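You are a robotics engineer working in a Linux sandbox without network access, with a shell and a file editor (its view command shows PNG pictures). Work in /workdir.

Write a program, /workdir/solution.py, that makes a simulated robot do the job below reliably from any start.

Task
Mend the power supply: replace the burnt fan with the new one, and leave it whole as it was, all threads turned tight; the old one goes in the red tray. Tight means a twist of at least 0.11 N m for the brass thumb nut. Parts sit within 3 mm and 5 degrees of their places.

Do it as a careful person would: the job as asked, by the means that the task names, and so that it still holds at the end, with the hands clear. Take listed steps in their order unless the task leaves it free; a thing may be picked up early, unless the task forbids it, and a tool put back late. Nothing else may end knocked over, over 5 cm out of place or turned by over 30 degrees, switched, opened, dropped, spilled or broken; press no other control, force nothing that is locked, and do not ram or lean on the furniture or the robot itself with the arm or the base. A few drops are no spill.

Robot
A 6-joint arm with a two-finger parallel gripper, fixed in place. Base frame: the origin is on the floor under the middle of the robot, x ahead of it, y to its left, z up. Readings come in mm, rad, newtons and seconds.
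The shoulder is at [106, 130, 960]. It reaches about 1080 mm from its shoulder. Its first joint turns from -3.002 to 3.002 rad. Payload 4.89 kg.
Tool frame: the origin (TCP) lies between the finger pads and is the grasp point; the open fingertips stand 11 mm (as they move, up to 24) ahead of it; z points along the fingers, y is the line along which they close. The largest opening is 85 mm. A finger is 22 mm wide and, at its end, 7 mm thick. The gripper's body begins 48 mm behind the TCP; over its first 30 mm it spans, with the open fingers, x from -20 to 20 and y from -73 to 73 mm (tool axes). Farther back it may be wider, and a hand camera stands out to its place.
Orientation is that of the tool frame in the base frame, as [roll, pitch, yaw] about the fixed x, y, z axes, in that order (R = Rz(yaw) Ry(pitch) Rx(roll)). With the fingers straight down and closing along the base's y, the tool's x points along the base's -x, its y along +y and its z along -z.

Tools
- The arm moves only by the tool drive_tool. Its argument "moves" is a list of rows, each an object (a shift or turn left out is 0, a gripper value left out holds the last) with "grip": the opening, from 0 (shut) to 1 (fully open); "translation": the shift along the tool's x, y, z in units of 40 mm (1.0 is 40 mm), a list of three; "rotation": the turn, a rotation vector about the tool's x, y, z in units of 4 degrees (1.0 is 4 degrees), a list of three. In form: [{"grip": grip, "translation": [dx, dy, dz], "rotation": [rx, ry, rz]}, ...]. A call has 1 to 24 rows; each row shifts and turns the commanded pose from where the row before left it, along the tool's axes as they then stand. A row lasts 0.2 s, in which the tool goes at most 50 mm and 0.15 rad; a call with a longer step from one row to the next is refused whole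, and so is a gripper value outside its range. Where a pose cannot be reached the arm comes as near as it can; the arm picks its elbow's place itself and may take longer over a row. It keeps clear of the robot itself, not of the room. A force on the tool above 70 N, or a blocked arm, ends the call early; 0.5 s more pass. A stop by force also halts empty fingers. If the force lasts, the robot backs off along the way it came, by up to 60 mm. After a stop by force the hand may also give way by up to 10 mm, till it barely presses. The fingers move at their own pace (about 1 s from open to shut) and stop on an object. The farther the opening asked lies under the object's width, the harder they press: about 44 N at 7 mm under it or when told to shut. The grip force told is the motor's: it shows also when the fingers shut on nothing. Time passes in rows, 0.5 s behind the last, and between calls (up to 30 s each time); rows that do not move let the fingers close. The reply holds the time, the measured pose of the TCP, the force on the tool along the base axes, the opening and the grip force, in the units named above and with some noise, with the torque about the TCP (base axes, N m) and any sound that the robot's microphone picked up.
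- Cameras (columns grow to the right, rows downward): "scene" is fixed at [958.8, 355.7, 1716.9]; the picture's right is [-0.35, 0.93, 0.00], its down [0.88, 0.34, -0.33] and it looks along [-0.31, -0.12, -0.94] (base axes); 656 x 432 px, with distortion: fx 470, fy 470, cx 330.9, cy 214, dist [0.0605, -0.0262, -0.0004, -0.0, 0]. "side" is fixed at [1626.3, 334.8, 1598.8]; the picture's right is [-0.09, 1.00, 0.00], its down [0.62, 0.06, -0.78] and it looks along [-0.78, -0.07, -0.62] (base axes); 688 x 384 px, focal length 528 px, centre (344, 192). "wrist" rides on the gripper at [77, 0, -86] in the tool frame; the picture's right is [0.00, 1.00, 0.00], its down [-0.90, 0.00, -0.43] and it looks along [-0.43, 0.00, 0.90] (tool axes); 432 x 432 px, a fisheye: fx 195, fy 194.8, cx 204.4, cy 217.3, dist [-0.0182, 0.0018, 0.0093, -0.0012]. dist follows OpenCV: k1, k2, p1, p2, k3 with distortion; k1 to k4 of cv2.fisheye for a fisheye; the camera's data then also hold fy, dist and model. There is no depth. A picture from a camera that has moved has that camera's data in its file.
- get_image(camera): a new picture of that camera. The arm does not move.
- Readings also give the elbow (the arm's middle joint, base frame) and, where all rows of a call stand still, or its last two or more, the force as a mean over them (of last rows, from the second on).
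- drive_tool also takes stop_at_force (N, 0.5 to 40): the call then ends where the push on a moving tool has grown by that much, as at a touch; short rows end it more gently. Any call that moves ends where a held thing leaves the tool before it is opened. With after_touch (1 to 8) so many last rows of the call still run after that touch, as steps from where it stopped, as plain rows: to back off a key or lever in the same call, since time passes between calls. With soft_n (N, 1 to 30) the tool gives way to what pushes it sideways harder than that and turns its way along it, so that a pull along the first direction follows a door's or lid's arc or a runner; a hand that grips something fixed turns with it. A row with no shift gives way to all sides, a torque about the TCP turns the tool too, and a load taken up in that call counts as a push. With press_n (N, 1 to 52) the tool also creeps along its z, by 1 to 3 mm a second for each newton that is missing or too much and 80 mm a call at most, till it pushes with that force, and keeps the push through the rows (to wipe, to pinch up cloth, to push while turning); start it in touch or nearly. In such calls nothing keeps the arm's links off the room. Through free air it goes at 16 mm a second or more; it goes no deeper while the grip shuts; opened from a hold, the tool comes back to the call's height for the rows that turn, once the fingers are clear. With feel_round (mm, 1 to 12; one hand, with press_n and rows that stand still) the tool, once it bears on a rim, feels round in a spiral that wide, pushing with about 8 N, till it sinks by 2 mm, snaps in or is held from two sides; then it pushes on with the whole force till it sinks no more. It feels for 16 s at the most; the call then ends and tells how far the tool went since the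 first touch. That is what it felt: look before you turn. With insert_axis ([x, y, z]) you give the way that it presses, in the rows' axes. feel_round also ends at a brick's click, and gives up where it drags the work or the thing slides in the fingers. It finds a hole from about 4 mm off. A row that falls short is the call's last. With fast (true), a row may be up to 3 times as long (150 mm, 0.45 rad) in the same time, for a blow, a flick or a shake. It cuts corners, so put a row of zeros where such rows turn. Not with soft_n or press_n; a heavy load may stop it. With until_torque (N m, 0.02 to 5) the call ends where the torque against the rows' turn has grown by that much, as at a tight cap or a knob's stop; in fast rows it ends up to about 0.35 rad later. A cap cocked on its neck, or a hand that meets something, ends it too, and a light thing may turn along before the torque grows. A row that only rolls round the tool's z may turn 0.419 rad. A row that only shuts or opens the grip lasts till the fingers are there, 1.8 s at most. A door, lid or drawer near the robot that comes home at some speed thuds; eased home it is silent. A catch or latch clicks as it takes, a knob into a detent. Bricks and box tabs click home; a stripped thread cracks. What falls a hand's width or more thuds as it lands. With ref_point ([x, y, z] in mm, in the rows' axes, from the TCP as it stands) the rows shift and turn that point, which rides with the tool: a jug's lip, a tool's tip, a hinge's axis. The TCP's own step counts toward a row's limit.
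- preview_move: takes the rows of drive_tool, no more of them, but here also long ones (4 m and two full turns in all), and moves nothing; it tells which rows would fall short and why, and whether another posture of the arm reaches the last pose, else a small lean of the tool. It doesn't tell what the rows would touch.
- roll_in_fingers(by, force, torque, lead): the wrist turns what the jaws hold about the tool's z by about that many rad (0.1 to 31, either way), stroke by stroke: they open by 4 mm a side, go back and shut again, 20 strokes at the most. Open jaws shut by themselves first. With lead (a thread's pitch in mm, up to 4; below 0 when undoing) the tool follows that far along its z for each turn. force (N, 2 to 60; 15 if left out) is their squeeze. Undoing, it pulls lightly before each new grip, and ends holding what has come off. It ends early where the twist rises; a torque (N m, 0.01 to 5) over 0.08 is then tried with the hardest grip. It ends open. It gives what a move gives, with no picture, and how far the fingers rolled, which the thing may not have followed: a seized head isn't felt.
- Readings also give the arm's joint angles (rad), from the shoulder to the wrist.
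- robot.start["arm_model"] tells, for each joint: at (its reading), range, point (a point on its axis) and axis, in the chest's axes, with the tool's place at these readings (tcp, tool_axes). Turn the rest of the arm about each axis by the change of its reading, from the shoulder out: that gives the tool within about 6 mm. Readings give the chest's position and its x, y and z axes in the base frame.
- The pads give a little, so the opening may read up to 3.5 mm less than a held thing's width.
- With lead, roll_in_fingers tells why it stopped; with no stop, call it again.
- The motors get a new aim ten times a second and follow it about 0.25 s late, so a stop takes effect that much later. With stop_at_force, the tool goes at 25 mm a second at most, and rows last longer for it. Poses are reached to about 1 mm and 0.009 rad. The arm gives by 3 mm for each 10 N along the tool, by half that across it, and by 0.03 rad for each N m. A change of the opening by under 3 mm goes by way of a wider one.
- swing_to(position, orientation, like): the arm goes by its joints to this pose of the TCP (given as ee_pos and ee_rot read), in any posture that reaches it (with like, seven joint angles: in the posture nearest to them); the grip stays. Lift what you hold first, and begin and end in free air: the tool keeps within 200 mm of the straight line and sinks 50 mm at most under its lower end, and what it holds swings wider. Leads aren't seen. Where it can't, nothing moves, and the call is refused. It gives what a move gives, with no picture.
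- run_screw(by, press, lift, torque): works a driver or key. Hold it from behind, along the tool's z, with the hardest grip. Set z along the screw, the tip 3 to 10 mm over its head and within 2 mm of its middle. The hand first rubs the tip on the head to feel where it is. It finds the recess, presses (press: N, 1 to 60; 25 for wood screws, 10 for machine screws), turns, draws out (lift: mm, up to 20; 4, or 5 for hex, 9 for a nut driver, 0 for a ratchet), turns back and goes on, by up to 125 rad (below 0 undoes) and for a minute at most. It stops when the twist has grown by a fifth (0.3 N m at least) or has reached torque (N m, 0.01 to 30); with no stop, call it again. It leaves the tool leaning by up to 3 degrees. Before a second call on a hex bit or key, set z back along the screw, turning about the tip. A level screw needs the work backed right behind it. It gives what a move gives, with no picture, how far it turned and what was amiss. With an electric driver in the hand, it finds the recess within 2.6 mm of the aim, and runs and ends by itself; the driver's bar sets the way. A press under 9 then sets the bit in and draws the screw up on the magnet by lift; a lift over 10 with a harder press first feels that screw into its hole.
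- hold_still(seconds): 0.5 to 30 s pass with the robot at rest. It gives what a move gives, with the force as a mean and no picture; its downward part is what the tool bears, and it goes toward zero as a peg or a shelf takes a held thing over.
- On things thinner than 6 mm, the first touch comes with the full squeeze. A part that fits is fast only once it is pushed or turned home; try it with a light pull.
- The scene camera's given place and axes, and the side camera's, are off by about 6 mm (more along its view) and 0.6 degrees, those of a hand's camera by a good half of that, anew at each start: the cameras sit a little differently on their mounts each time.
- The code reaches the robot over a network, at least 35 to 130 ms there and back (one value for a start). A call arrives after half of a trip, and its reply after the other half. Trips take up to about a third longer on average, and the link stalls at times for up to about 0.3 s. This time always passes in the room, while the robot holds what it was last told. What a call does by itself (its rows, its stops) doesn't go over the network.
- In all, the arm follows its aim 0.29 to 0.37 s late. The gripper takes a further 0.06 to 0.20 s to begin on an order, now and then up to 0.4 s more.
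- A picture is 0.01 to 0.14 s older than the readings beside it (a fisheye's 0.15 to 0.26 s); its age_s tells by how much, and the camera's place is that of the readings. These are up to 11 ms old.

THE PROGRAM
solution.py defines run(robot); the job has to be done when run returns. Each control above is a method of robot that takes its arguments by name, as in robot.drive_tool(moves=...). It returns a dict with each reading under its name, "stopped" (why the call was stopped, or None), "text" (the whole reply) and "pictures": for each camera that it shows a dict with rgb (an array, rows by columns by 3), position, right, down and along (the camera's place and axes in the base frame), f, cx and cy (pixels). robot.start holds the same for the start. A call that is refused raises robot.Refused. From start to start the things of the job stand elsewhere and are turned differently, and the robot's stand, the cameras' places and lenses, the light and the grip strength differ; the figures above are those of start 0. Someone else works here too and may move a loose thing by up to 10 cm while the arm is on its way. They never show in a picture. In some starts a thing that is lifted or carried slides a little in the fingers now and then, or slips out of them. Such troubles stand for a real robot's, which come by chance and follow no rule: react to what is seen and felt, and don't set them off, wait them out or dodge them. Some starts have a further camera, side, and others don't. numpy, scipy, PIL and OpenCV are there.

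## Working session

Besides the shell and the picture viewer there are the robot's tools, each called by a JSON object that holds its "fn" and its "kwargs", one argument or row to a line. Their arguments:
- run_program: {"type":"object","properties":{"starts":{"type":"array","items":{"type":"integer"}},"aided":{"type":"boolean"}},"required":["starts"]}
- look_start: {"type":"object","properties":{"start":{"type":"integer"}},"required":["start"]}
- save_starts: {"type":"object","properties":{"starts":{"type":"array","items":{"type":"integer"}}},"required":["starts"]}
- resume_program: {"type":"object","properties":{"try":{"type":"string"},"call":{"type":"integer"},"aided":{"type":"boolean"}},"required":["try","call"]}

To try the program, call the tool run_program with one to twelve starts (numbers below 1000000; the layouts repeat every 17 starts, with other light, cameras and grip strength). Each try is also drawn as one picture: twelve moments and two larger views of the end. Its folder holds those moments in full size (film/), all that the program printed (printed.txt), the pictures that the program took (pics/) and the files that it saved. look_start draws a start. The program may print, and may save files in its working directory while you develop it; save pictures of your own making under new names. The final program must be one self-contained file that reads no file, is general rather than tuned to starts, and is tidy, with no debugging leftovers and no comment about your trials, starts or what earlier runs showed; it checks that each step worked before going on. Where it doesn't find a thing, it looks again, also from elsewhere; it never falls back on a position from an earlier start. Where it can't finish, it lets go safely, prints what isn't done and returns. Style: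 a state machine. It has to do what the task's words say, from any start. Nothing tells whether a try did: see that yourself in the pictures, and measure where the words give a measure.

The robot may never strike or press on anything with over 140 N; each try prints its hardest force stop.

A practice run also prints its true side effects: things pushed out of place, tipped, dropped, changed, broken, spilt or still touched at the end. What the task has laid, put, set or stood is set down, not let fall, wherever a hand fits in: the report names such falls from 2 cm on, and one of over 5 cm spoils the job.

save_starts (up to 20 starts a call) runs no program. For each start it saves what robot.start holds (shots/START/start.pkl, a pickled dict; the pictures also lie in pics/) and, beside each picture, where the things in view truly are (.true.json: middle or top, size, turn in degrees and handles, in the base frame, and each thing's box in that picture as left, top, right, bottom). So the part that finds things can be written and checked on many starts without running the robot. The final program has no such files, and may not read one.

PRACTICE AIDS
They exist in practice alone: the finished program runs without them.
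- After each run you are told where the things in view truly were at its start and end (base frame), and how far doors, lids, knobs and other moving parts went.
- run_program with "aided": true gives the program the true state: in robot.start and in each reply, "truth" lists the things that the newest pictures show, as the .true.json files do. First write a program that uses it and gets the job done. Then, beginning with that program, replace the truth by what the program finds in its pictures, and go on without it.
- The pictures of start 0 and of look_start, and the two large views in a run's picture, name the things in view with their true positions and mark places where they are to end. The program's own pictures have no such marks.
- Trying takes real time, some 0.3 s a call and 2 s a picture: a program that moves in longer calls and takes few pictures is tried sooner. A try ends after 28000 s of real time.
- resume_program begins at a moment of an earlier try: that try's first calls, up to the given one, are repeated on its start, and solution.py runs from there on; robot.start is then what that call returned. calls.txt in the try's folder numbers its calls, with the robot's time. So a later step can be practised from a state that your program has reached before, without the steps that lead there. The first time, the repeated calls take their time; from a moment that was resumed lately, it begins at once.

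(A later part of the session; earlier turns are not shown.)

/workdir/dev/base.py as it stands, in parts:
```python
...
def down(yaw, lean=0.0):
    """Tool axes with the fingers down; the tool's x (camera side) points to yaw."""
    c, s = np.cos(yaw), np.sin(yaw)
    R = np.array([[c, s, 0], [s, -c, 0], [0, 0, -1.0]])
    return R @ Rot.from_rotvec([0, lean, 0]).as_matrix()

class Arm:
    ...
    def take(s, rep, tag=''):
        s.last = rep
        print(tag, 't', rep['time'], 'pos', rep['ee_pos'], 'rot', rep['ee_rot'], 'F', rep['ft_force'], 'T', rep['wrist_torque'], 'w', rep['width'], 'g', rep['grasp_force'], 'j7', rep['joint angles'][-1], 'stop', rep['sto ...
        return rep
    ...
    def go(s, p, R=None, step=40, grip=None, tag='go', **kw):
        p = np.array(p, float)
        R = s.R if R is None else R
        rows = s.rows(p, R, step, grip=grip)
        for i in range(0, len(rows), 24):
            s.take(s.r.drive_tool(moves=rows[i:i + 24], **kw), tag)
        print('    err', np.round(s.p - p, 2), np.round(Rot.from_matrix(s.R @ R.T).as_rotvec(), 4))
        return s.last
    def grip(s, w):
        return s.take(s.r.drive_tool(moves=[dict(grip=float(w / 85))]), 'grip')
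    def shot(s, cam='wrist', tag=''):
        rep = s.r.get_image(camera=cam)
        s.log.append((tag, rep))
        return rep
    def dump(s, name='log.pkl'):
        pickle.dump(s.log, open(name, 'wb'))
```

{"fn": "run_program", "kwargs": {
  "starts": [0],
  "aided": true
}}

```text
start 0: the program ran to its end; ended at 37 s after 33 calls; force stops 0; side effects: none; picture: runs/002_start0/film.png
truly, at the start (base frame, mm): power supply module middle [739.0, 479.0, 791.0], turned -21.0 degrees; new fan middle [584.0, 534.0, 760.0], turned -41.0 degrees; blue fan guard middle [779.0, 464.0, 822.0], turned -21.0 degrees; brass thumb nut middle [753.0, 453.0, 832.0], turned -21.0 degrees; brass thumb nut middle [804.0, 476.0, 832.0], turned -21.0 degrees; burnt fan middle [779.0, 464.0, 808.0], turned -21.0 degrees; red tray top [881.0, 386.0, 754.0], turned -50.0 degrees
truly, at the end (base frame, mm): power supply module middle [739.0, 479.0, 791.0], turned -21.0 degrees; new fan middle [584.0, 534.0, 760.0], turned -41.0 degrees; blue fan guard middle [779.0, 464.0, 822.0], turned -21.0 degrees; brass thumb nut middle [753.0, 453.0, 832.0], turned -21.0 degrees; brass thumb nut middle [804.0, 476.0, 832.0], turned -21.0 degrees; burnt fan middle [779.0, 464.0, 808.0], turned -21.0 degrees; red tray top [881.0, 386.0, 754.0], turned -50.0 degrees; soldering iron middle [793.0, 787.0, 789.0], turned 45.0 degrees; solder reel middle [823.0, 713.0, 761.0], turned 45.0 degrees; iron cord middle [892.0, 650.0, 755.0]; red tray middle [881.0, 386.0, 761.0], turned -50.0 degrees; iron stand middle [802.0, 795.0, 779.0], turned -45.0 degrees; brass wool tip cleaner middle [896.0, 787.0, 763.0], turned -45.0 degrees; cleaning dish middle [800.0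, 897.0, 760.0], turned -45.0 degrees
truly, parts that move: station power switch turns from -12 (shut) to 12 (open) degrees: -12 at the start, -12 to -12 on the way, -12 at the end; top grey drawer unit drawer slides from 0 (shut) to 455 (open) mm: 0 at the start, 0 to 0 on the way, 0 at the end
]
    err [0.1 0.1 2.1] [-0.0038  0.0058 -0.0071]
go t 16.9 pos [779.4, 462.5, 897.6] rot [-3.139, -0.003, 1.211] F [0.2, 0.0, -0.3] T [0.03, 0.01, -0.01] w 85.2 g 0.1 j7 2.342 stop None []
    err [ 0.4 -1.5 -2.4] [0.0037 0.0014 0.0067]
go t 18.0 pos [779.0, 464.0, 899.7] rot [-3.138, -0.003, 1.202] F [-0.5, -0.1, 0.3] T [0.0, -0.02, 0.04] w 85.2 g 0.0 j7 2.353 stop None []
    err [ 0.   0.  -0.3] [ 0.0041  0.0023 -0.0023]
go t 19.1 pos [779.0, 464.4, 900.5] rot [3.14, 0.004, 1.202] F [1.0, -0.2, 0.4] T [0.01, -0.01, 0.0] w 85.2 g 0.1 j7 2.356 stop None []
    err [0.  0.4 0.5] [-0.0043 -0.     -0.0023]
go t 20.1 pos [779.0, 464.2, 865.7] rot [3.14, 0.004, 1.202] F [0.1, -0.6, 0.4] T [0.01, -0.04, -0.02] w 85.2 g 0.0 j7 2.356 stop None []
    err [0.  0.2 0.7] [-0.0043 -0.     -0.0023]
go t 22.5 pos [780.0, 462.8, 873.3] rot [-3.134, -0.007, 0.496] F [0.3, -0.1, 0.2] T [0.02, 0.02, 0.01] w 85.2 g 0.1 j7 3.058 stop None []
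go t 23.5 pos [780.5, 462.1, 873.1] rot [-3.134, -0.007, 0.497] F [0.4, 0.2, 0.1] T [0.02, -0.04, 0.0] w 85.2 g 0.3 j7 3.056 stop None []
    err [  1.5  -1.9 -26.9] [ 1.4000e-03 -1.3300e-02  2.4343e+00]
go t 24.7 pos [780.9, 461.0, 873.4] rot [-3.135, -0.007, 0.488] F [0.2, -0.1, 0.6] T [-0.01, 0.03, 0.04] w 85.2 g 0.1 j7 3.061 stop None []
    err [  1.9  -3.  -26.6] [ 4.0000e-04 -1.2400e-02  2.4253e+00]
go t 25.8 pos [781.1, 460.5, 873.2] rot [-3.135, -0.007, 0.488] F [0.2, 0.1, 0.1] T [0.0, 0.04, 0.02] w 85.2 g 0.1 j7 3.063 stop None []
    err [  2.1  -3.5 -26.8] [ 4.0000e-04 -1.2400e-02  2.4253e+00]
go t 26.8 pos [781.1, 460.5, 873.2] rot [-3.135, -0.007, 0.488] F [0.1, -0.5, 0.0] T [0.04, 0.01, 0.01] w 85.2 g 0.2 j7 3.063 stop None []
    err [ 2.1 -3.5  8.2] [ 4.0000e-04 -1.2400e-02  2.4253e+00]
go t 32.0 pos [780.0, 462.8, 901.1] rot [3.14, -0.006, 3.14] F [-0.4, -0.6, 0.3] T [0.0, -0.02, -0.01] w 85.2 g 0.0 j7 0.415 stop None []
    err [ 1.  -1.2  1.1] [ 0.0016  0.006  -0.0016]
go t 34.0 pos [582.2, 532.8, 899.4] rot [3.14, 0.0, -3.14] F [0.9, 0.5, 0.6] T [0.0, -0.07, 0.02] w 85.2 g 0.0 j7 0.613 stop None []
    err [-1.8 -1.2 -0.6] [0.0016 0.     0.0016]
go t 35.5 pos [584.9, 534.0, 799.7] rot [3.14, -0.003, -3.14] F [0.2, 0.5, -1.2] T [0.01, -0.03, -0.01] w 85.2 g 0.1 j7 0.611 stop None []
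    err [ 0.9  0.  -0.3] [0.0016 0.003  0.0016]
go t 37.1 pos [583.7, 533.5, 899.3] rot [-3.138, 0.004, -3.14] F [-0.5, 1.1, 0.1] T [-0.02, 0.01, 0.02] w 85.2 g 0.1 j7 0.614 stop None []
    err [-0.3 -0.5 -0.7] [-0.0036 -0.004   0.0016]
```

```bash
cd /workdir; ls runs/002_start0 runs/002_start0/*/; cut -c1-260 runs/002_start0/printed.txt | head -75; cat runs/002_start0/calls.txt | head -8 | cut -c1-200
```

```text
runs/002_start0:
calls.txt
film
film.png
log.pkl
pics
printed.txt
solution.py

runs/002_start0/film/:
00_0s.png
01_5s.png
02_5s.png
03_11s.png
04_17s.png
05_17s.png
06_23s.png
07_23s.png
08_32s.png
09_37s.png
10_37s.png
11_37s.png

runs/002_start0/pics/:
000_scene.json
000_scene.png
000_side.json
000_side.png
000_wrist.json
000_wrist.png
002_wrist.json
002_wrist.png
005_wrist.json
005_wrist.png
009_wrist.json
009_wrist.png
011_wrist.json
011_wrist.png
016_wrist.json
016_wrist.png
019_wrist.json
019_wrist.png
023_wrist.json
023_wrist.png
027_wrist.json
027_wrist.png
031_wrist.json
031_wrist.png
035_wrist.json
035_wrist.png
037_wrist.json
037_wrist.png
/workdir/runs/002_start0
[{'name': 'power supply module', 'centre': [739.0, 479.0, 791.0], 'size': [164.0, 100.0, 83.0], 'yaw': -21.0, 'tilt': 0, 'foot_top_z': [750.0, 833.0]}, {'name': 'new fan', 'centre': [584.0, 534.0, 760.0], 'size': [50.0, 50.0, 20.0], 'yaw': -41.0, 'tilt': 0, 'f
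go t 3.7 pos [780.1, 464.3, 1001.9] rot [3.141, 0.0, 3.141] F [0.8, -0.7, 0.4] T [-0.02, -0.06, 0.01] w 85.2 g 0.0 j7 0.415 stop None []
    err [1.1 0.3 1.9] [ 0.0006 -0.     -0.0006]
time: 3.7
ee_pos: [780.1, 464.3, 1001.9]
ee_rot: [3.141, 0.0, 3.141]
ft_force: [0.8, -0.7, 0.4]
wrist_torque: [-0.02, -0.06, 0.01]
width: 85.2
grasp_force: 0.0
joint angles: [0.415, 1.002, 0.0, 0.428, 1.429, 1.571, 0.415]
elbow: [384.4, 150.3, 1187.3]
joints allow a turn about the tool's z of: [2.618, -3.316]
chest position: [0.0, -0.0, 959.9]
chest axes: [[1.0, 0.0001, 0.0], [-0.0001, 1.0, 0.0], [0.0, 0.0, 1.0]]
dict_keys(['stopped', 'text', 'taken', 'truth', 'pictures']) taken
go t 5.3 pos [776.7, 462.2, 897.2] rot [3.141, 0.0, 3.141] F [0.3, 0.4, 0.2] T [-0.01, 0.02, 0.0] w 85.2 g 0.1 j7 0.414 stop None []
    err [-2.3 -1.8 -2.8] [ 0.0006 -0.     -0.0006]
go t 6.5 pos [780.0, 464.5, 899.3] rot [3.141, 0.0, 3.141] F [-0.1, 0.7, 0.7] T [0.02, 0.01, 0.0] w 85.2 g 0.1 j7 0.415 stop None []
    err [ 1.   0.5 -0.7] [ 0.0006 -0.     -0.0006]
go t 7.5 pos [779.1, 464.2, 900.9] rot [3.141, 0.0, 3.141] F [-0.4, 0.1, -0.4] T [-0.04, 0.01, 0.01] w 85.2 g 0.0 j7 0.415 stop None []
    err [0.1 0.2 0.9] [ 0.0006 -0.     -0.0006]
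go t 8.5 pos [777.4, 464.3, 864.5] rot [3.141, 0.0, 3.141] F [-0.2, 0.1, 0.7] T [0.01, -0.01, -0.03] w 85.2 g 0.0 j7 0.417 stop None []
    err [-1.6  0.3 -0.5] [ 0.0006 -0.     -0.0006]
go t 10.1 pos [779.4, 465.3, 899.5] rot [-3.141, 0.002, 2.777] F [0.0, 0.0, 0.1] T [0.0, 0.0, 0.0] w 85.2 g 0.0 j7 0.782 stop None []
    err [ 0.4  1.3 -0.5] [-0.0013 -0.0017  0.0019]
go t 11.3 pos [779.2, 463.2, 900.3] rot [-3.141, 0.002, 2.777] F [0.5, 0.1, -0.5] T [-0.01, 0.0, 0.02] w 85.2 g 0.1 j7 0.778 stop None []
    err [ 0.2 -0.8  0.3] [-0.0013 -0.0017  0.0019]
go t 12.3 pos [778.8, 464.2, 900.4] rot [-3.141, 0.002, 2.777] F [0.1, -0.4, 0.0] T [0.01, 0.03, 0.02] w 85.2 g 0.1 j7 0.78 stop None []
    err [-0.2  0.2  0.4] [-0.0013 -0.0017  0.0019]
go t 13.3 pos [779.1, 464.1, 867.1] rot [-3.136, -0.004, 2.768] F [-0.1, -0.4, -0.3] T [-0.02, -0.01, 0.0] w 85.2 g 0.0 j7 0.789 stop None []
    err [0.1 0.1 2.1] [-0.0038  0.0058 -0.0071]
go t 16.9 pos [779.4, 462.5, 897.6] rot [-3.139, -0.003, 1.211] F [0.2, 0.0, -0.3] T [0.03, 0.01, -0.01] w 85.2 g 0.1 j7 2.342 stop None []
    err [ 0.4 -1.5 -2.4] [0.0037 0.0014 0.0067]
go t 18.0 pos [779.0, 464.0, 899.7] rot [-3.138, -0.003, 1.202] F [-0.5, -0.1, 0.3] T [0.0, -0.02, 0.04] w 85.2 g 0.0 j7 2.353 stop None []
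    err [ 0.   0.  -0.3] [ 0.0041  0.0023 -0.0023]
go t 19.1 pos [779.0, 464.4, 900.5] rot [3.14, 0.004, 1.202] F [1.0, -0.2, 0.4] T [0.01, -0.01, 0.0] w 85.2 g 0.1 j7 2.356 stop None []
    err [0.  0.4 0.5] [-0.0043 -0.     -0.0023]
go t 20.1 pos [779.0, 464.2, 865.7] rot [3.14, 0.004, 1.202] F [0.1, -0.6, 0.4] T [0.01, -0.04, -0.02] w 85.2 g 0.0 j7 2.356 stop None []
    err [0.  0.2 0.7] [-0.0043 -0.     -0.0023]
go t 22.5 pos [780.0, 462.8, 873.3] rot [-3.134, -0.007, 0.496] F [0.3, -0.1, 0.2] T [0.02, 0.02, 0.01] w 85.2 g 0.1 j7 3.058 stop None []
go t 23.5 pos [780.5, 462.1, 873.1] rot [-3.134, -0.007, 0.497] F [0.4, 0.2, 0.1] T [0.02, -0.04, 0.0] w 85.2 g 0.3 j7 3.056 stop None []
    err [  1.5  -1.9 -26.9] [ 1.4000e-03 -1.3300e-02  2.4343e+00]
go t 24.7 pos [780.9, 461.0, 873.4] rot [-3.135, -0.007, 0.488] F [0.2, -0.1, 0.6] T [-0.01, 0.03, 0.04] w 85.2 g 0.1 j7 3.061 stop None []
    err [  1.9  -3.  -26.6] [ 4.0000e-04 -1.2400e-02  2.4253e+00]
go t 25.8 pos [781.1, 460.5, 873.2] rot [-3.135, -0.007, 0.488] F [0.2, 0.1, 0.1] T [0.0, 0.04, 0.02] w 85.2 g 0.1 j7 3.063 stop None []
    err [  2.1  -3.5 -26.8] [ 4.0000e-04 -1.2400e-02  2.4253e+00]
go t 26.8 pos [781.1, 460.5, 873.2] rot [-3.135, -0.007, 0.488] F [0.1, -0.5, 0.0] T [0.04, 0.01, 0.01] w 85.2 g 0.2 j7 3.063 stop None []
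    err [ 2.1 -3.5  8.2] [ 4.0000e-04 -1.2400e-02  2.4253e+00]
go t 32.0 pos [780.0, 462.8, 901.1] rot [3.14, -0.006, 3.14] F [-0.4, -0.6, 0.3] T [0.0, -0.02, -0.01] w 85.2 g 0.0 j7 0.415 stop None []
    err [ 1.  -1.2  1.1] [ 0.0016  0.006  -0.0016]
go t 34.0 pos [582.2, 532.8, 899.4] rot [3.14, 0.0, -3.14] F [0.9, 0.5, 0.6] T [0.0, -0.07, 0.02] w 85.2 g 0.0 j7 0.613 stop None []
    err [-1.8 -1.2 -0.6] [0.0016 0.     0.0016]
go t 35.5 pos [584.9, 534.0, 799.7] rot [3.14, -0.003, -3.14] F [0.2, 0.5, -1.2] T [0.01, -0.03, -0.01] w 85.2 g 0.1 j7 0.611 stop None []
    err [ 0.9  0.  -0.3] [0.0016 0.003  0.0016]
go t 37.1 pos [583.7, 533.5, 899.3] rot [-3.138, 0.004, -3.14] F [-0.5, 1.1, 0.1] T [-0.02, 0.01, 0.02] w 85.2 g 0.1 j7 0.614 stop None []
    err [-0.3 -0.5 -0.7] [-0.0036 -0.004   0.0016]
1 3.7 s drive_tool
2 3.9 s get_image
3 5.3 s drive_tool
4 5.4 s get_image
5 6.5 s drive_tool
6 7.5 s drive_tool
7 8.5 s drive_tool
8 8.6 s get_image
```

```bash
cd /workdir; cat > dev/mont.py <<'E'
import sys, cv2, numpy as np
# usage: mont.py out cols scale crop(x0,y0,x1,y1|-) files...
out, cols, sc, crop = sys.argv[1], int(sys.argv[2]), float(sys.argv[3]), sys.argv[4]
ims=[]
for f in sys.argv[5:]:
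    im=cv2.imread(f)
    if crop!='-':
        x0,y0,x1,y1=map(int,crop.split(',')); im=im[y0:y1,x0:x1]
    im=cv2.resize(im,None,fx=sc,fy=sc,interpolation=cv2.INTER_CUBIC if sc>1 else cv2.INTER_AREA)
    cv2.putText(im,f.split('/')[-1][:14],(4,14),0,0.5,(0,255,255),1)
    ims.append(im)
h=max(i.shape[0] for i in ims); w=max(i.shape[1] for i in ims)
ims=[cv2.copyMakeBorder(i,0,h-i.shape[0],0,w-i.shape[1],0) for i in ims]
while len(ims)%cols: ims.append(np.zeros_like(ims[0]))
cv2.imwrite(out,np.vstack([np.hstack(ims[r:r+cols]) for r in range(0,len(ims),cols)]))
E
P=runs/002_start0/pics; python3 dev/mont.py v/a.png 2 1.8 - $P/005_wrist.png $P/016_wrist.png $P/023_wrist.png $P/037_wrist.png
```

```text
(no output)
```

View /workdir/v/a.png

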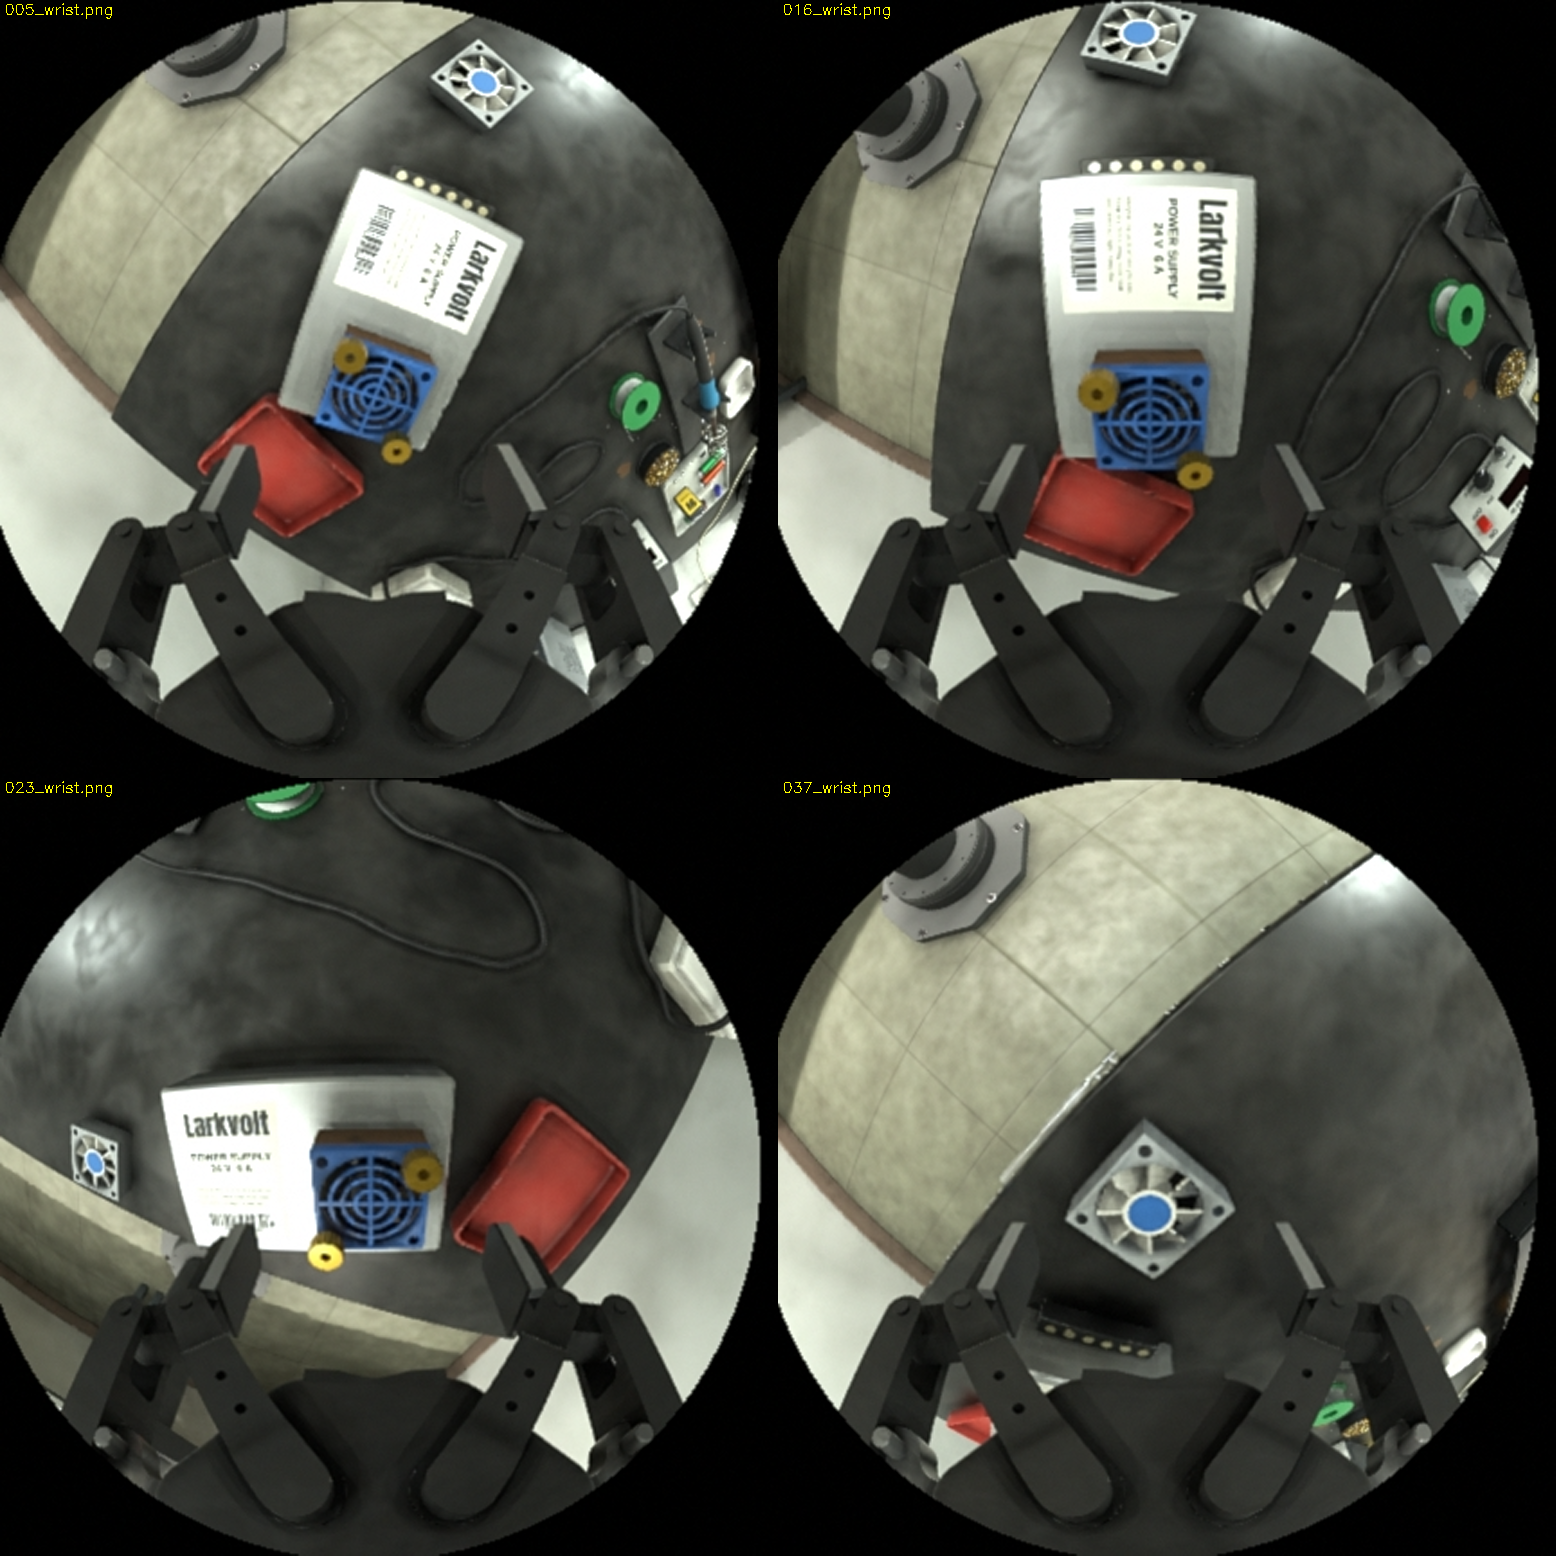

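```bash
cd /workdir; cat > dev/e2.py <<'E'
def run(robot):
    a = Arm(robot)
    things = robot.start['truth']
    by = lambda n: [t for t in things if t['name'] == n]
    g = by('blue fan guard')[0]
    c = np.array(g['centre']); y = np.radians(g['yaw'])
    ex = np.array([np.cos(y), np.sin(y), 0])
    R = down(np.pi + y)
    a.go([c[0], c[1], 950], R)
    lab = c - 70 * ex
    a.go([lab[0], lab[1], 850], R)
    def raw(d, n=1, tag='raw', **kw):
        rep = robot.drive_tool(moves=[dict(translation=list(map(float, R.T @ np.array(d) / 40)))] * n, **kw)
        a.last = rep
        print(tag, d, rep['time'], rep['ee_pos'], rep['ee_rot'], rep['joint angles'], rep['ft_force'], rep['stopped'])
    for i in range(3): raw([0, 0, 0])
    for ax in range(3):
        d = np.zeros(3); d[ax] = 0.4
        for i in range(8): raw(d)
        for i in range(8): raw(-d)
    for w in [0, 16, 24, 50, 60, 85]:
        a.grip(w)
        a.go([lab[0], lab[1], 828], R)
        raw([0, 0, -1], 24, stop_at_force=3, tag='touch')
        print(a.last['text'])
        a.take(robot.hold_still(seconds=0.5), 'hold')
        a.go([lab[0], lab[1], 835], R)
    a.go([lab[0], lab[1], 880], R)
    n = np.array(by('brass thumb nut')[0]['centre'])
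    a.grip(30)
    a.go([n[0], n[1], 880], R)
    a.shot()
    a.go([n[0], n[1], 853], R, step=10)
    a.go([n[0], n[1], 853], R, step=10)
    a.shot()
    rep = a.take(robot.roll_in_fingers(by=-6.28, lead=-0.7), 'roll')
    print(rep['text'])
    print(a.shot()['truth'])
    a.dump()
E
cat dev/base.py dev/e2.py > solution.py
```

```text
(no output)
```

{"fn": "run_program", "kwargs": {
  "starts": [0],
  "aided": true
}}

```text
start 0: the program ran to its end; ended at 140 s after 92 calls; force stops 0; side effects: none; picture: runs/003_start0/film.png
truly, at the start (base frame, mm): power supply module middle [739.0, 479.0, 791.0], turned -21.0 degrees; new fan middle [584.0, 534.0, 760.0], turned -41.0 degrees; blue fan guard middle [779.0, 464.0, 822.0], turned -21.0 degrees; brass thumb nut middle [753.0, 453.0, 832.0], turned -21.0 degrees; brass thumb nut middle [804.0, 476.0, 832.0], turned -21.0 degrees; burnt fan middle [779.0, 464.0, 808.0], turned -21.0 degrees; red tray top [881.0, 386.0, 754.0], turned -50.0 degrees
truly, at the end (base frame, mm): power supply module middle [739.0, 479.0, 791.0], turned -21.0 degrees; new fan middle [584.0, 534.0, 760.0], turned -41.0 degrees; blue fan guard middle [779.0, 464.0, 822.0], turned -21.0 degrees; brass thumb nut middle [753.0, 452.0, 833.0], turned -21.0 degrees; brass thumb nut middle [804.0, 476.0, 832.0], turned -21.0 degrees; burnt fan middle [779.0, 464.0, 808.0], turned -21.0 degrees; red tray top [881.0, 386.0, 754.0], turned -50.0 degrees; red tray middle [881.0, 386.0, 761.0], turned -50.0 degrees; iron cord middle [892.0, 650.0, 755.0]; solder reel middle [823.0, 713.0, 761.0], turned 45.0 degrees; soldering iron middle [793.0, 787.0, 789.0], turned 45.0 degrees; soldering station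 plug middle [1068.0, 524.0, 792.0], turned -45.0 degrees; soldering station cord middle [1039.0, 599.0, 765.0]; iron stand middle [802.0, 795.0, 779.0], turned -45.0 degrees; brass wool tip cleaner middle [896.0, 787.0, 763.0], turned -45.0 degrees; station power switch middle [1049.0, 747.0, 809.0], turned to -12.0 degrees (shut -12.0, open 12.0)
truly, parts that move: station power switch turns from -12 (shut) to 12 (open) degrees: -12 at the start, -12 to -12 on the way, -12 at the end; top grey drawer unit drawer slides from 0 (shut) to 455 (open) mm: 0 at the start, 0 to 0 on the way, 0 at the end
: [0.0, -0.0, 959.9]
chest axes: [[1.0, 0.0, 0.0], [0.0, 1.0, 0.0], [0.0, 0.0, 1.0]]
fingers rolled: -6.283
strokes: 3
[{'name': 'power supply module', 'centre': [739.0, 479.0, 791.0], 'size': [164.0, 100.0, 83.0], 'yaw': -21.0, 'tilt': 0, 'foot_top_z': [750.0, 833.0]}, {'name': 'new fan', 'centre': [584.0, 534.0, 760.0], 'size': [50.0, 50.0, 20.0], 'yaw': -41.0, 'tilt': 0, 'foot_top_z': [750.0, 770.0]}, {'name': 'blue fan guard', 'centre': [779.0, 464.0, 822.0], 'size': [50.0, 50.0, 8.0], 'yaw': -21.0, 'tilt': 0, 'foot_top_z': [818.0, 826.0]}, {'name': 'brass thumb nut', 'centre': [753.0, 452.0, 833.0], 'size': [16.0, 15.0, 12.0], 'yaw': -21.0, 'tilt': 0, 'foot_top_z': [827.0, 839.0]}, {'name': 'brass thumb nut', 'centre': [804.0, 476.0, 832.0], 'size': [16.0, 15.0, 12.0], 'yaw': -21.0, 'tilt': 0, 'foot_top_z': [826.0, 838.0]}, {'name': 'burnt fan', 'centre': [779.0, 464.0, 808.0], 'size': [50.0, 50.0, 20.0], 'yaw': -21.0, 'tilt': 0, 'foot_top_z': [798.0, 818.0]}, {'name': 'red tray', 'top': [881.0, 386.0, 754.0], 'size': [88.0, 98.0], 'yaw': -50.0}, {'name': 'red tray', 'centre': [881.0, 386.0, 761.0], 'size': [100.0, 110.0, 22.0], 'yaw': -50.0, 'tilt': 0, 'foot_top_z':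 [750.0, 772.0]}, {'name': 'iron cord', 'centre': [892.0, 650.0, 755.0], 'corners': [[996.0, 793.0, 770.0], [721.0, 714.0, 790.0], [859.0, 559.0, 752.0], [1005.0, 636.0, 752.0]], 'top_z': 790.0}, {'name': 'solder reel', 'centre': [823.0, 713.0, 761.0], 'size': [69.0, 48.0, 23.0], 'yaw': 45.0, 'tilt': 0, 'foot_top_z': [750.0, 773.0]}, {'name': 'soldering iron', 'centre': [793.0, 787.0, 789.0], 'size': [191.0, 16.0, 16.0], 'yaw': 45.0, 'tilt': 1, 'foot_top_z': [780.0, 798.0]}, {'name': 'soldering station plug', 'centre': [1068.0, 524.0, 792.0], 'size': [36.0, 40.0, 43.0], 'yaw': -45.0, 'tilt': 0, 'foot_top_z': [771.0, 814.0]}, {'name': 'soldering station cord', 'centre': [1039.0, 599.0, 765.0], 'corners': [[1098.0, 762.0, 762.0], [1098.0, 762.0, 762.0], [1018.0, 482.0, 763.0], [1022.0, 479.0, 784.0]], 'top_z': 810.0}, {'name': 'iron stand', 'centre': [802.0, 795.0, 779.0], 'size': [60.0, 198.0, 57.0], 'yaw': -45.0, 'tilt': 0, 'foot_top_z': [750.0, 807.0]}, {'name': 'brass wool tip cleaner', 'centre': [896.0, 787.0, 763.0], 'size': [56.0, 56.0, 26.0], 'yaw': -45.0, 'tilt': 0, 'foot_top_z': [750.0, 776.0]}, {'name': 'station power switch', 'centre': [1049.0, 747.0, 809.0], 'moves': 'turns', 'axis': [-0.71, 0.71, 0.0], 'pivot': [1051.0, 749.0, 810.0], 'now': -12.0, 'shut_open': [-12.0, 12.0]}]
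```

```bash
cd /workdir; grep -v '^\[{' runs/003_start0/printed.txt | grep -v -E '^(chest|elbow|joint angles|ee_rot|wrist_t|grasp_f|width|time|ee_pos|ft_force)' | cut -c1-170 | sed 's/stop None \[\]//'
```

```text
go t 3.8 pos [778.8, 462.7, 949.2] rot [-3.138, 0.0, 2.779] F [-0.3, -1.4, 0.4] T [-0.02, 0.0, -0.01] w 85.2 g 0.1 j7 0.778 
    err [-0.2 -1.3 -0.8] [-0.0034  0.0013  0.0039]
go t 5.4 pos [712.6, 491.4, 850.5] rot [3.14, 0.005, 2.77] F [0.3, 0.4, 0.3] T [-0.01, 0.02, 0.0] w 85.2 g 0.1 j7 0.853 
    err [-1.05  2.31  0.5 ] [-0.0003 -0.0052 -0.0051]
raw [0, 0, 0] 6.5 [712.6, 491.5, 850.5] [3.14, 0.003, 2.77] [0.482, 0.908, 0.0, 0.998, 1.911, 1.573, 0.853] [-1.0, -0.4, -0.9] None
raw [0, 0, 0] 7.5 [712.7, 491.4, 850.5] [3.14, 0.003, 2.77] [0.482, 0.908, 0.0, 0.998, 1.911, 1.573, 0.853] [0.7, 0.7, 0.5] None
raw [0, 0, 0] 8.5 [712.7, 491.4, 850.5] [3.14, 0.003, 2.77] [0.482, 0.908, 0.0, 0.998, 1.911, 1.573, 0.853] [-0.2, -0.6, -0.4] None
raw [0.4 0.  0. ] 9.5 [713.7, 491.9, 850.5] [3.14, 0.003, 2.77] [0.482, 0.911, 0.0, 0.995, 1.909, 1.573, 0.853] [-0.3, 0.7, -0.2] None
raw [0.4 0.  0. ] 10.6 [714.2, 490.7, 850.2] [3.14, 0.003, 2.77] [0.48, 0.909, 0.0, 0.995, 1.909, 1.573, 0.852] [0.9, -0.1, 0.1] None
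raw [0.4 0.  0. ] 11.8 [714.9, 491.1, 850.4] [3.14, 0.003, 2.77] [0.48, 0.913, 0.0, 0.991, 1.908, 1.573, 0.852] [0.1, 0.0, 0.1] None
raw [0.4 0.  0. ] 12.8 [714.8, 491.1, 850.4] [3.14, 0.003, 2.77] [0.48, 0.913, 0.0, 0.991, 1.908, 1.573, 0.852] [-1.3, -0.6, 0.2] None
raw [0.4 0.  0. ] 13.8 [714.9, 491.1, 850.4] [3.14, 0.003, 2.77] [0.48, 0.913, 0.0, 0.991, 1.908, 1.573, 0.852] [0.5, 0.1, -0.5] None
raw [0.4 0.  0. ] 14.9 [716.4, 490.5, 850.5] [3.14, 0.003, 2.77] [0.478, 0.915, 0.0, 0.988, 1.906, 1.573, 0.85] [-0.6, 1.0, 0.1] None
raw [0.4 0.  0. ] 15.9 [716.3, 490.5, 850.4] [3.14, 0.003, 2.77] [0.478, 0.915, 0.0, 0.988, 1.906, 1.573, 0.85] [-0.1, 0.4, -0.5] None
raw [0.4 0.  0. ] 16.9 [716.3, 490.5, 850.4] [3.14, 0.003, 2.77] [0.478, 0.915, 0.0, 0.988, 1.906, 1.573, 0.85] [0.3, -1.0, -0.1] None
raw [-0.4 -0.  -0. ] 18.0 [716.3, 490.5, 850.4] [3.14, 0.003, 2.77] [0.478, 0.915, 0.0, 0.988, 1.906, 1.573, 0.85] [0.1, 0.2, 0.2] None
raw [-0.4 -0.  -0. ] 19.0 [715.4, 490.1, 849.3] [3.14, 0.003, 2.77] [0.478, 0.913, 0.0, 0.993, 1.909, 1.573, 0.85] [0.3, -0.3, -0.4] None
raw [-0.4 -0.  -0. ] 20.0 [715.2, 491.0, 850.2] [3.14, 0.005, 2.77] [0.48, 0.913, 0.0, 0.991, 1.908, 1.573, 0.852] [-0.6, 0.5, 0.2] None
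raw [-0.4 -0.  -0. ] 21.1 [715.3, 490.8, 849.9] [3.14, 0.003, 2.77] [0.478, 0.913, 0.0, 0.991, 1.908, 1.573, 0.852] [-0.7, -0.3, 0.0] None
raw [-0.4 -0.  -0. ] 22.1 [714.0, 491.2, 848.8] [3.14, 0.003, 2.77] [0.48, 0.913, 0.0, 0.995, 1.911, 1.573, 0.852] [-0.1, 0.4, 0.0] None
raw [-0.4 -0.  -0. ] 23.2 [714.3, 491.0, 849.0] [3.14, 0.003, 2.77] [0.48, 0.913, 0.0, 0.995, 1.911, 1.573, 0.852] [0.3, -0.1, 0.3] None
raw [-0.4 -0.  -0. ] 24.2 [714.3, 491.0, 849.0] [3.14, 0.003, 2.77] [0.48, 0.913, 0.0, 0.995, 1.911, 1.573, 0.852] [-0.1, 1.0, -0.2] None
raw [-0.4 -0.  -0. ] 25.2 [713.4, 490.8, 849.9] [3.14, 0.005, 2.77] [0.48, 0.909, 0.0, 0.998, 1.913, 1.573, 0.852] [0.5, 0.0, -0.4] None
raw [0.  0.4 0. ] 26.2 [713.5, 490.8, 849.6] [3.14, 0.003, 2.77] [0.48, 0.909, 0.0, 0.998, 1.913, 1.573, 0.852] [-0.3, -0.1, 0.2] None
raw [0.  0.4 0. ] 27.3 [713.1, 491.8, 849.7] [3.14, 0.003, 2.77] [0.482, 0.911, 0.0, 0.997, 1.911, 1.573, 0.853] [-0.8, -0.6, 0.6] None
raw [0.  0.4 0. ] 28.3 [714.2, 492.2, 849.7] [3.14, 0.003, 2.77] [0.482, 0.913, 0.0, 0.991, 1.909, 1.573, 0.853] [0.0, 0.7, -0.6] None
raw [0.  0.4 0. ] 29.3 [712.9, 492.5, 849.9] [3.14, 0.005, 2.77] [0.482, 0.911, 0.0, 0.995, 1.909, 1.573, 0.855] [-0.3, -0.5, 0.0] None
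raw [0.  0.4 0. ] 30.4 [713.8, 493.4, 850.5] [3.14, 0.005, 2.77] [0.483, 0.915, 0.0, 0.988, 1.906, 1.573, 0.855] [-0.1, 0.6, -0.1] None
raw [0.  0.4 0. ] 31.4 [713.7, 493.4, 850.4] [3.14, 0.003, 2.77] [0.483, 0.915, 0.0, 0.988, 1.906, 1.573, 0.855] [0.7, 0.2, 0.2] None
raw [0.  0.4 0. ] 32.4 [713.7, 493.4, 850.4] [3.14, 0.003, 2.77] [0.483, 0.915, 0.0, 0.988, 1.906, 1.573, 0.855] [0.4, -0.6, 0.1] None
raw [0.  0.4 0. ] 33.4 [713.6, 494.7, 849.4] [3.14, 0.003, 2.77] [0.483, 0.916, 0.0, 0.988, 1.908, 1.573, 0.857] [0.1, -0.4, -0.1] None
raw [-0.  -0.4 -0. ] 34.5 [714.0, 493.7, 849.5] [3.14, 0.003, 2.77] [0.483, 0.915, 0.0, 0.99, 1.908, 1.573, 0.855] [0.1, -0.4, -0.6] None
raw [-0.  -0.4 -0. ] 35.5 [714.2, 492.8, 849.4] [3.14, 0.003, 2.77] [0.482, 0.915, 0.0, 0.99, 1.909, 1.573, 0.853] [-0.3, -0.8, -0.4] None
raw [-0.  -0.4 -0. ] 36.5 [714.2, 492.8, 849.5] [3.14, 0.003, 2.77] [0.482, 0.915, 0.0, 0.99, 1.909, 1.573, 0.853] [0.4, -1.3, 0.5] None
raw [-0.  -0.4 -0. ] 37.5 [714.2, 492.8, 849.5] [3.14, 0.003, 2.77] [0.482, 0.915, 0.0, 0.99, 1.909, 1.573, 0.853] [0.1, 0.0, 0.5] None
raw [-0.  -0.4 -0. ] 38.6 [714.2, 492.8, 849.5] [3.14, 0.003, 2.77] [0.482, 0.915, 0.0, 0.99, 1.909, 1.573, 0.853] [0.4, -0.6, -0.3] None
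raw [-0.  -0.4 -0. ] 39.6 [714.0, 492.8, 850.3] [3.14, 0.003, 2.77] [0.482, 0.913, 0.0, 0.99, 1.908, 1.573, 0.853] [-0.3, -0.6, -0.3] None
raw [-0.  -0.4 -0. ] 40.7 [713.6, 491.7, 849.7] [3.14, 0.003, 2.77] [0.482, 0.911, 0.0, 0.995, 1.911, 1.573, 0.853] [0.3, -0.1, -0.9] None
raw [-0.  -0.4 -0. ] 41.8 [714.6, 491.4, 849.5] [3.14, 0.003, 2.77] [0.48, 0.913, 0.0, 0.991, 1.909, 1.573, 0.852] [0.7, 0.0, -1.1] None
raw [0.  0.  0.4] 42.8 [714.2, 491.6, 849.6] [3.14, 0.003, 2.77] [0.48, 0.913, 0.0, 0.993, 1.909, 1.573, 0.853] [0.2, 0.4, 0.8] None
raw [0.  0.  0.4] 43.8 [713.4, 491.9, 850.2] [3.14, 0.003, 2.77] [0.482, 0.911, 0.0, 0.995, 1.909, 1.573, 0.853] [0.6, 0.3, 0.3] None
raw [0.  0.  0.4] 44.8 [714.2, 492.0, 851.3] [3.14, 0.003, 2.77] [0.482, 0.911, 0.0, 0.99, 1.906, 1.573, 0.853] [-0.7, -0.4, 0.7] None
raw [0.  0.  0.4] 45.9 [713.5, 490.9, 851.9] [3.14, 0.003, 2.77] [0.48, 0.908, 0.0, 0.997, 1.908, 1.573, 0.852] [0.8, -0.4, 1.2] None
raw [0.  0.  0.4] 46.9 [713.5, 490.9, 851.9] [3.14, 0.003, 2.77] [0.48, 0.908, 0.0, 0.997, 1.908, 1.573, 0.852] [-0.1, -0.4, 0.5] None
raw [0.  0.  0.4] 48.1 [713.5, 490.9, 851.9] [3.14, 0.003, 2.77] [0.48, 0.908, 0.0, 0.997, 1.908, 1.573, 0.852] [0.4, 0.6, -0.4] None
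raw [0.  0.  0.4] 49.2 [713.3, 491.0, 853.1] [3.14, 0.003, 2.77] [0.48, 0.906, 0.0, 0.995, 1.906, 1.573, 0.852] [-0.9, -0.3, -0.3] None
raw [0.  0.  0.4] 50.2 [713.3, 491.0, 853.0] [3.14, 0.003, 2.77] [0.48, 0.906, 0.0, 0.995, 1.906, 1.573, 0.852] [-0.2, -0.6, -0.3] None
raw [-0.  -0.  -0.4] 51.2 [713.3, 491.0, 853.0] [3.14, 0.003, 2.77] [0.48, 0.906, 0.0, 0.995, 1.906, 1.573, 0.852] [0.0, 0.9, 0.0] None
raw [-0.  -0.  -0.4] 52.2 [713.3, 491.0, 852.1] [3.14, 0.003, 2.77] [0.48, 0.908, 0.0, 0.997, 1.908, 1.573, 0.852] [-0.1, -0.3, -0.6] None
raw [-0.  -0.  -0.4] 53.2 [713.4, 491.0, 852.1] [3.14, 0.003, 2.77] [0.48, 0.908, 0.0, 0.997, 1.908, 1.573, 0.852] [-0.7, 1.2, 0.1] None
raw [-0.  -0.  -0.4] 54.3 [713.4, 491.0, 852.1] [3.14, 0.003, 2.77] [0.48, 0.908, 0.0, 0.997, 1.908, 1.573, 0.852] [0.9, -0.3, -0.2] None
raw [-0.  -0.  -0.4] 55.3 [713.3, 491.0, 852.1] [3.14, 0.003, 2.77] [0.48, 0.908, 0.0, 0.997, 1.908, 1.573, 0.852] [0.0, -0.1, 0.2] None
raw [-0.  -0.  -0.4] 56.3 [713.5, 490.9, 851.1] [3.14, 0.003, 2.77] [0.48, 0.909, 0.0, 0.997, 1.909, 1.573, 0.852] [0.8, 0.2, -0.8] None
raw [-0.  -0.  -0.4] 57.4 [713.4, 490.9, 849.8] [3.14, 0.003, 2.77] [0.48, 0.909, 0.0, 0.998, 1.911, 1.573, 0.852] [0.6, 0.2, 0.5] None
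raw [-0.  -0.  -0.4] 58.4 [714.5, 491.2, 849.8] [3.14, 0.003, 2.77] [0.48, 0.911, 0.0, 0.993, 1.909, 1.573, 0.852] [-0.4, -1.3, 0.5] None
grip t 60.6 pos [714.5, 491.2, 849.7] rot [3.14, 0.003, 2.77] F [-0.3, 0.1, -0.3] T [0.0, -0.02, 0.02] w 0.0 g 35.4 j7 0.852 
go t 61.6 pos [712.1, 487.6, 828.1] rot [3.14, -0.007, 2.777] F [0.9, -0.2, -0.4] T [0.05, -0.01, 0.03] w 0.0 g 36.0 j7 0.84 
    err [-1.55 -1.49  0.1 ] [0.004  0.006  0.0019]
touch [0, 0, -1] 64.0 [713.7, 488.7, 822.0] [3.14, -0.003, 2.775] [0.476, 0.935, 0.0, 1.021, 1.957, 1.567, 0.841] [-0.2, 0.5, 0.5] stopped in row 9: the force on the tool
joints allow a turn about the tool's z of: [2.094, -3.84]
stopped in row 9: the force on the tool changed by as much as was asked; the commanded pose now lies on the row's line, as far along as the tool got
hold t 65.1 pos [713.7, 488.7, 822.0] rot [3.14, -0.005, 2.775] F [-0.3, -0.8, 0.1] T [0.01, 0.01, 0.03] w 0.0 g 35.2 j7 0.841 
go t 66.2 pos [713.0, 488.8, 835.0] rot [-3.14, 0.002, 2.775] F [-0.3, 0.6, 0.7] T [-0.01, 0.02, 0.0] w 0.0 g 35.2 j7 0.845 
    err [-0.65 -0.29  0.  ] [-0.0022 -0.0013 -0.0001]
grip t 67.6 pos [713.1, 488.7, 835.0] rot [-3.138, 0.004, 2.775] F [0.2, 0.5, 0.8] T [0.02, -0.01, 0.0] w 16.1 g 0.1 j7 0.845 
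go t 68.6 pos [713.6, 489.7, 827.6] rot [3.138, -0.004, 2.775] F [-1.1, 0.5, 0.3] T [-0.03, 0.04, -0.01] w 16.1 g 0.0 j7 0.843 
    err [-0.05  0.61 -0.4 ] [ 0.0048  0.0024 -0.0001]
touch [0, 0, -1] 70.9 [713.1, 490.1, 822.3] [3.138, -0.002, 2.775] [0.478, 0.935, 0.0, 1.021, 1.957, 1.567, 0.845] [0.7, -0.3, 1.1] stopped in row 8: the force on the too
joints allow a turn about the tool's z of: [2.094, -3.84]
stopped in row 8: the force on the tool changed by as much as was asked; the commanded pose now lies on the row's line, as far along as the tool got
hold t 72.1 pos [713.1, 490.1, 822.3] rot [3.138, -0.004, 2.775] F [-0.2, 0.0, -0.5] T [0.0, 0.0, 0.0] w 16.1 g 0.3 j7 0.843 
go t 73.1 pos [713.5, 489.6, 835.2] rot [-3.14, 0.003, 2.775] F [-0.2, -1.2, 0.7] T [-0.05, -0.02, -0.01] w 16.1 g 0.1 j7 0.845 
    err [-0.15  0.51  0.2 ] [-0.0026 -0.0022 -0.0001]
grip t 74.3 pos [713.7, 489.6, 834.5] rot [-3.142, 0.002, 2.775] F [0.5, 0.1, -0.2] T [0.0, 0.01, -0.01] w 23.7 g 0.1 j7 0.845 
go t 75.3 pos [714.0, 488.4, 829.3] rot [-3.142, 0.002, 2.775] F [0.2, 0.7, 0.5] T [0.01, 0.01, -0.02] w 23.7 g 0.2 j7 0.843 
    err [ 0.35 -0.69  1.3 ] [-0.0003 -0.002  -0.0001]
touch [0, 0, -1] 78.1 [713.7, 488.5, 821.9] [-3.141, 0.0, 2.775] [0.476, 0.935, 0.0, 1.025, 1.96, 1.573, 0.843] [-1.0, -0.5, 1.4] stopped in row 11: the force on the tool
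joints allow a turn about the tool's z of: [2.094, -3.84]
stopped in row 11: the force on the tool changed by as much as was asked; the commanded pose now lies on the row's line, as far along as the tool got
hold t 79.2 pos [713.7, 488.5, 821.9] rot [-3.141, 0.002, 2.775] F [0.4, -0.2, 0.8] T [-0.03, -0.01, -0.01] w 23.7 g 0.0 j7 0.843 
go t 80.3 pos [713.3, 488.6, 834.1] rot [-3.141, 0.002, 2.775] F [-0.1, -0.2, -0.2] T [0.02, 0.0, 0.0] w 23.7 g 0.1 j7 0.843 
    err [-0.35 -0.49 -0.9 ] [-0.0013 -0.0017 -0.0001]
grip t 81.9 pos [713.3, 488.6, 834.2] rot [-3.141, 0.002, 2.775] F [0.1, 0.3, -0.9] T [-0.01, 0.0, -0.03] w 49.7 g 0.1 j7 0.843 
go t 83.0 pos [713.4, 488.6, 828.2] rot [-3.141, 0.002, 2.775] F [0.6, 0.3, 0.4] T [0.01, 0.01, -0.02] w 49.7 g 0.0 j7 0.843 
    err [-0.25 -0.49  0.2 ] [-0.0013 -0.0017 -0.0001]
touch [0, 0, -1] 86.4 [714.2, 490.0, 818.8] [-3.141, 0.002, 2.775] [0.478, 0.941, 0.0, 1.019, 1.962, 1.573, 0.845] [-0.4, -0.3, 0.4] stopped in row 14: the force on the t
joints allow a turn about the tool's z of: [2.094, -3.84]
stopped in row 14: the force on the tool changed by as much as was asked; the commanded pose now lies on the row's line, as far along as the tool got
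hold t 87.5 pos [714.2, 490.0, 818.8] rot [-3.141, 0.002, 2.775] F [-0.5, 0.6, 0.2] T [0.03, 0.01, -0.03] w 49.7 g 0.0 j7 0.845 
go t 88.5 pos [712.3, 489.2, 835.0] rot [3.135, -0.004, 2.775] F [-0.3, -0.8, 0.1] T [0.0, 0.0, -0.05] w 49.7 g 0.2 j7 0.841 
    err [-1.35  0.11  0.  ] [ 0.0076  0.0014 -0.0001]
grip t 89.7 pos [712.3, 489.3, 835.2] rot [3.135, -0.004, 2.775] F [0.6, -0.3, 0.7] T [0.0, -0.03, 0.01] w 59.9 g 0.0 j7 0.841 
go t 90.8 pos [714.2, 488.8, 827.4] rot [-3.137, -0.005, 2.775] F [-0.6, 0.5, 0.6] T [-0.01, 0.0, 0.02] w 59.9 g 0.0 j7 0.843 
    err [ 0.55 -0.29 -0.6 ] [-0.0025  0.0063 -0.0001]
touch [0, 0, -1] 94.2 [714.8, 488.4, 817.0] [-3.137, -0.005, 2.775] [0.476, 0.946, 0.0, 1.014, 1.953, 1.571, 0.841] [-0.8, 0.0, 1.3] stopped in row 14: the force on the t
joints allow a turn about the tool's z of: [2.094, -3.84]
stopped in row 14: the force on the tool changed by as much as was asked; the commanded pose now lies on the row's line, as far along as the tool got
hold t 95.4 pos [714.8, 488.5, 817.0] rot [-3.137, -0.005, 2.775] F [0.3, 0.0, 0.3] T [0.0, -0.02, 0.01] w 59.9 g 0.1 j7 0.841 
go t 96.4 pos [712.6, 489.6, 833.9] rot [-3.141, 0.002, 2.775] F [0.2, 0.7, -0.8] T [0.0, 0.0, 0.02] w 59.9 g 0.2 j7 0.845 
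    err [-1.05  0.51 -1.1 ] [-0.0013 -0.0017 -0.0001]
grip t 98.0 pos [712.6, 489.7, 834.1] rot [-3.141, 0.002, 2.775] F [-0.7, 0.4, -0.8] T [-0.02, -0.02, -0.02] w 84.6 g 0.2 j7 0.845 
go t 99.0 pos [713.4, 490.2, 828.1] rot [-3.141, 0.002, 2.775] F [0.1, -0.4, -0.1] T [-0.01, 0.02, 0.03] w 84.6 g 0.1 j7 0.845 
    err [-0.25  1.11  0.1 ] [-0.0013 -0.0017 -0.0001]
touch [0, 0, -1] 104.4 [714.7, 488.4, 808.9] [-3.141, 0.002, 2.775] [0.476, 0.951, 0.0, 1.03, 1.981, 1.573, 0.843] [0.0, 0.4, 0.7] stopped in row 23: the force on the too
joints allow a turn about the tool's z of: [2.094, -3.84]
stopped in row 23: the force on the tool changed by as much as was asked; the commanded pose now lies on the row's line, as far along as the tool got
hold t 105.5 pos [714.7, 488.4, 808.9] rot [-3.141, 0.002, 2.775] F [0.7, -0.2, 0.1] T [-0.05, 0.03, -0.03] w 85.4 g 0.2 j7 0.843 
go t 106.5 pos [713.6, 488.8, 835.2] rot [3.14, 0.003, 2.775] F [-1.4, 1.7, 0.0] T [-0.03, 0.0, -0.02] w 84.9 g 0.1 j7 0.843 
    err [-0.05 -0.29  0.2 ] [ 0.0004 -0.0034 -0.0001]
go t 107.7 pos [714.3, 490.2, 880.7] rot [-3.14, -0.002, 2.775] F [-0.2, 0.8, -0.1] T [-0.02, 0.0, -0.01] w 84.9 g 0.1 j7 0.845 
    err [0.65 1.11 0.7 ] [-0.0008  0.0024 -0.0001]
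grip t 109.5 pos [714.3, 490.1, 880.6] rot [-3.138, -0.002, 2.775] F [0.8, 0.8, 0.1] T [0.0, 0.01, -0.01] w 30.6 g 0.2 j7 0.845 
go t 110.8 pos [752.0, 454.7, 881.4] rot [-3.14, -0.003, 2.775] F [-0.6, -0.6, 0.4] T [0.01, 0.03, 0.0] w 30.6 g 0.0 j7 0.785 
    err [-1.   1.7  1.4] [-0.0004  0.0034 -0.0001]
go t 112.3 pos [754.4, 451.4, 851.9] rot [3.138, 0.003, 2.775] F [0.5, 0.7, 0.6] T [0.02, -0.01, -0.03] w 30.6 g 0.1 j7 0.78 
    err [ 1.4 -1.6 -1.1] [ 0.0023 -0.0041 -0.0001]
go t 113.4 pos [752.2, 452.3, 852.2] rot [-3.14, 0.0, 2.775] F [0.2, -0.3, 0.3] T [0.01, 0.0, 0.04] w 30.6 g 0.0 j7 0.782 
    err [-0.8 -0.7 -0.8] [-0.0015  0.0006 -0.0001]
roll t 140.1 pos [753.2, 452.5, 853.4] rot [3.14, -0.002, -0.373] F [0.7, 0.6, -0.2] T [0.02, 0.01, -0.01] w 23.2 g 0.1 j7 -2.351 
mean force: [0.05, -0.08, -0.09]
fingers rolled: -6.283
strokes: 3
```

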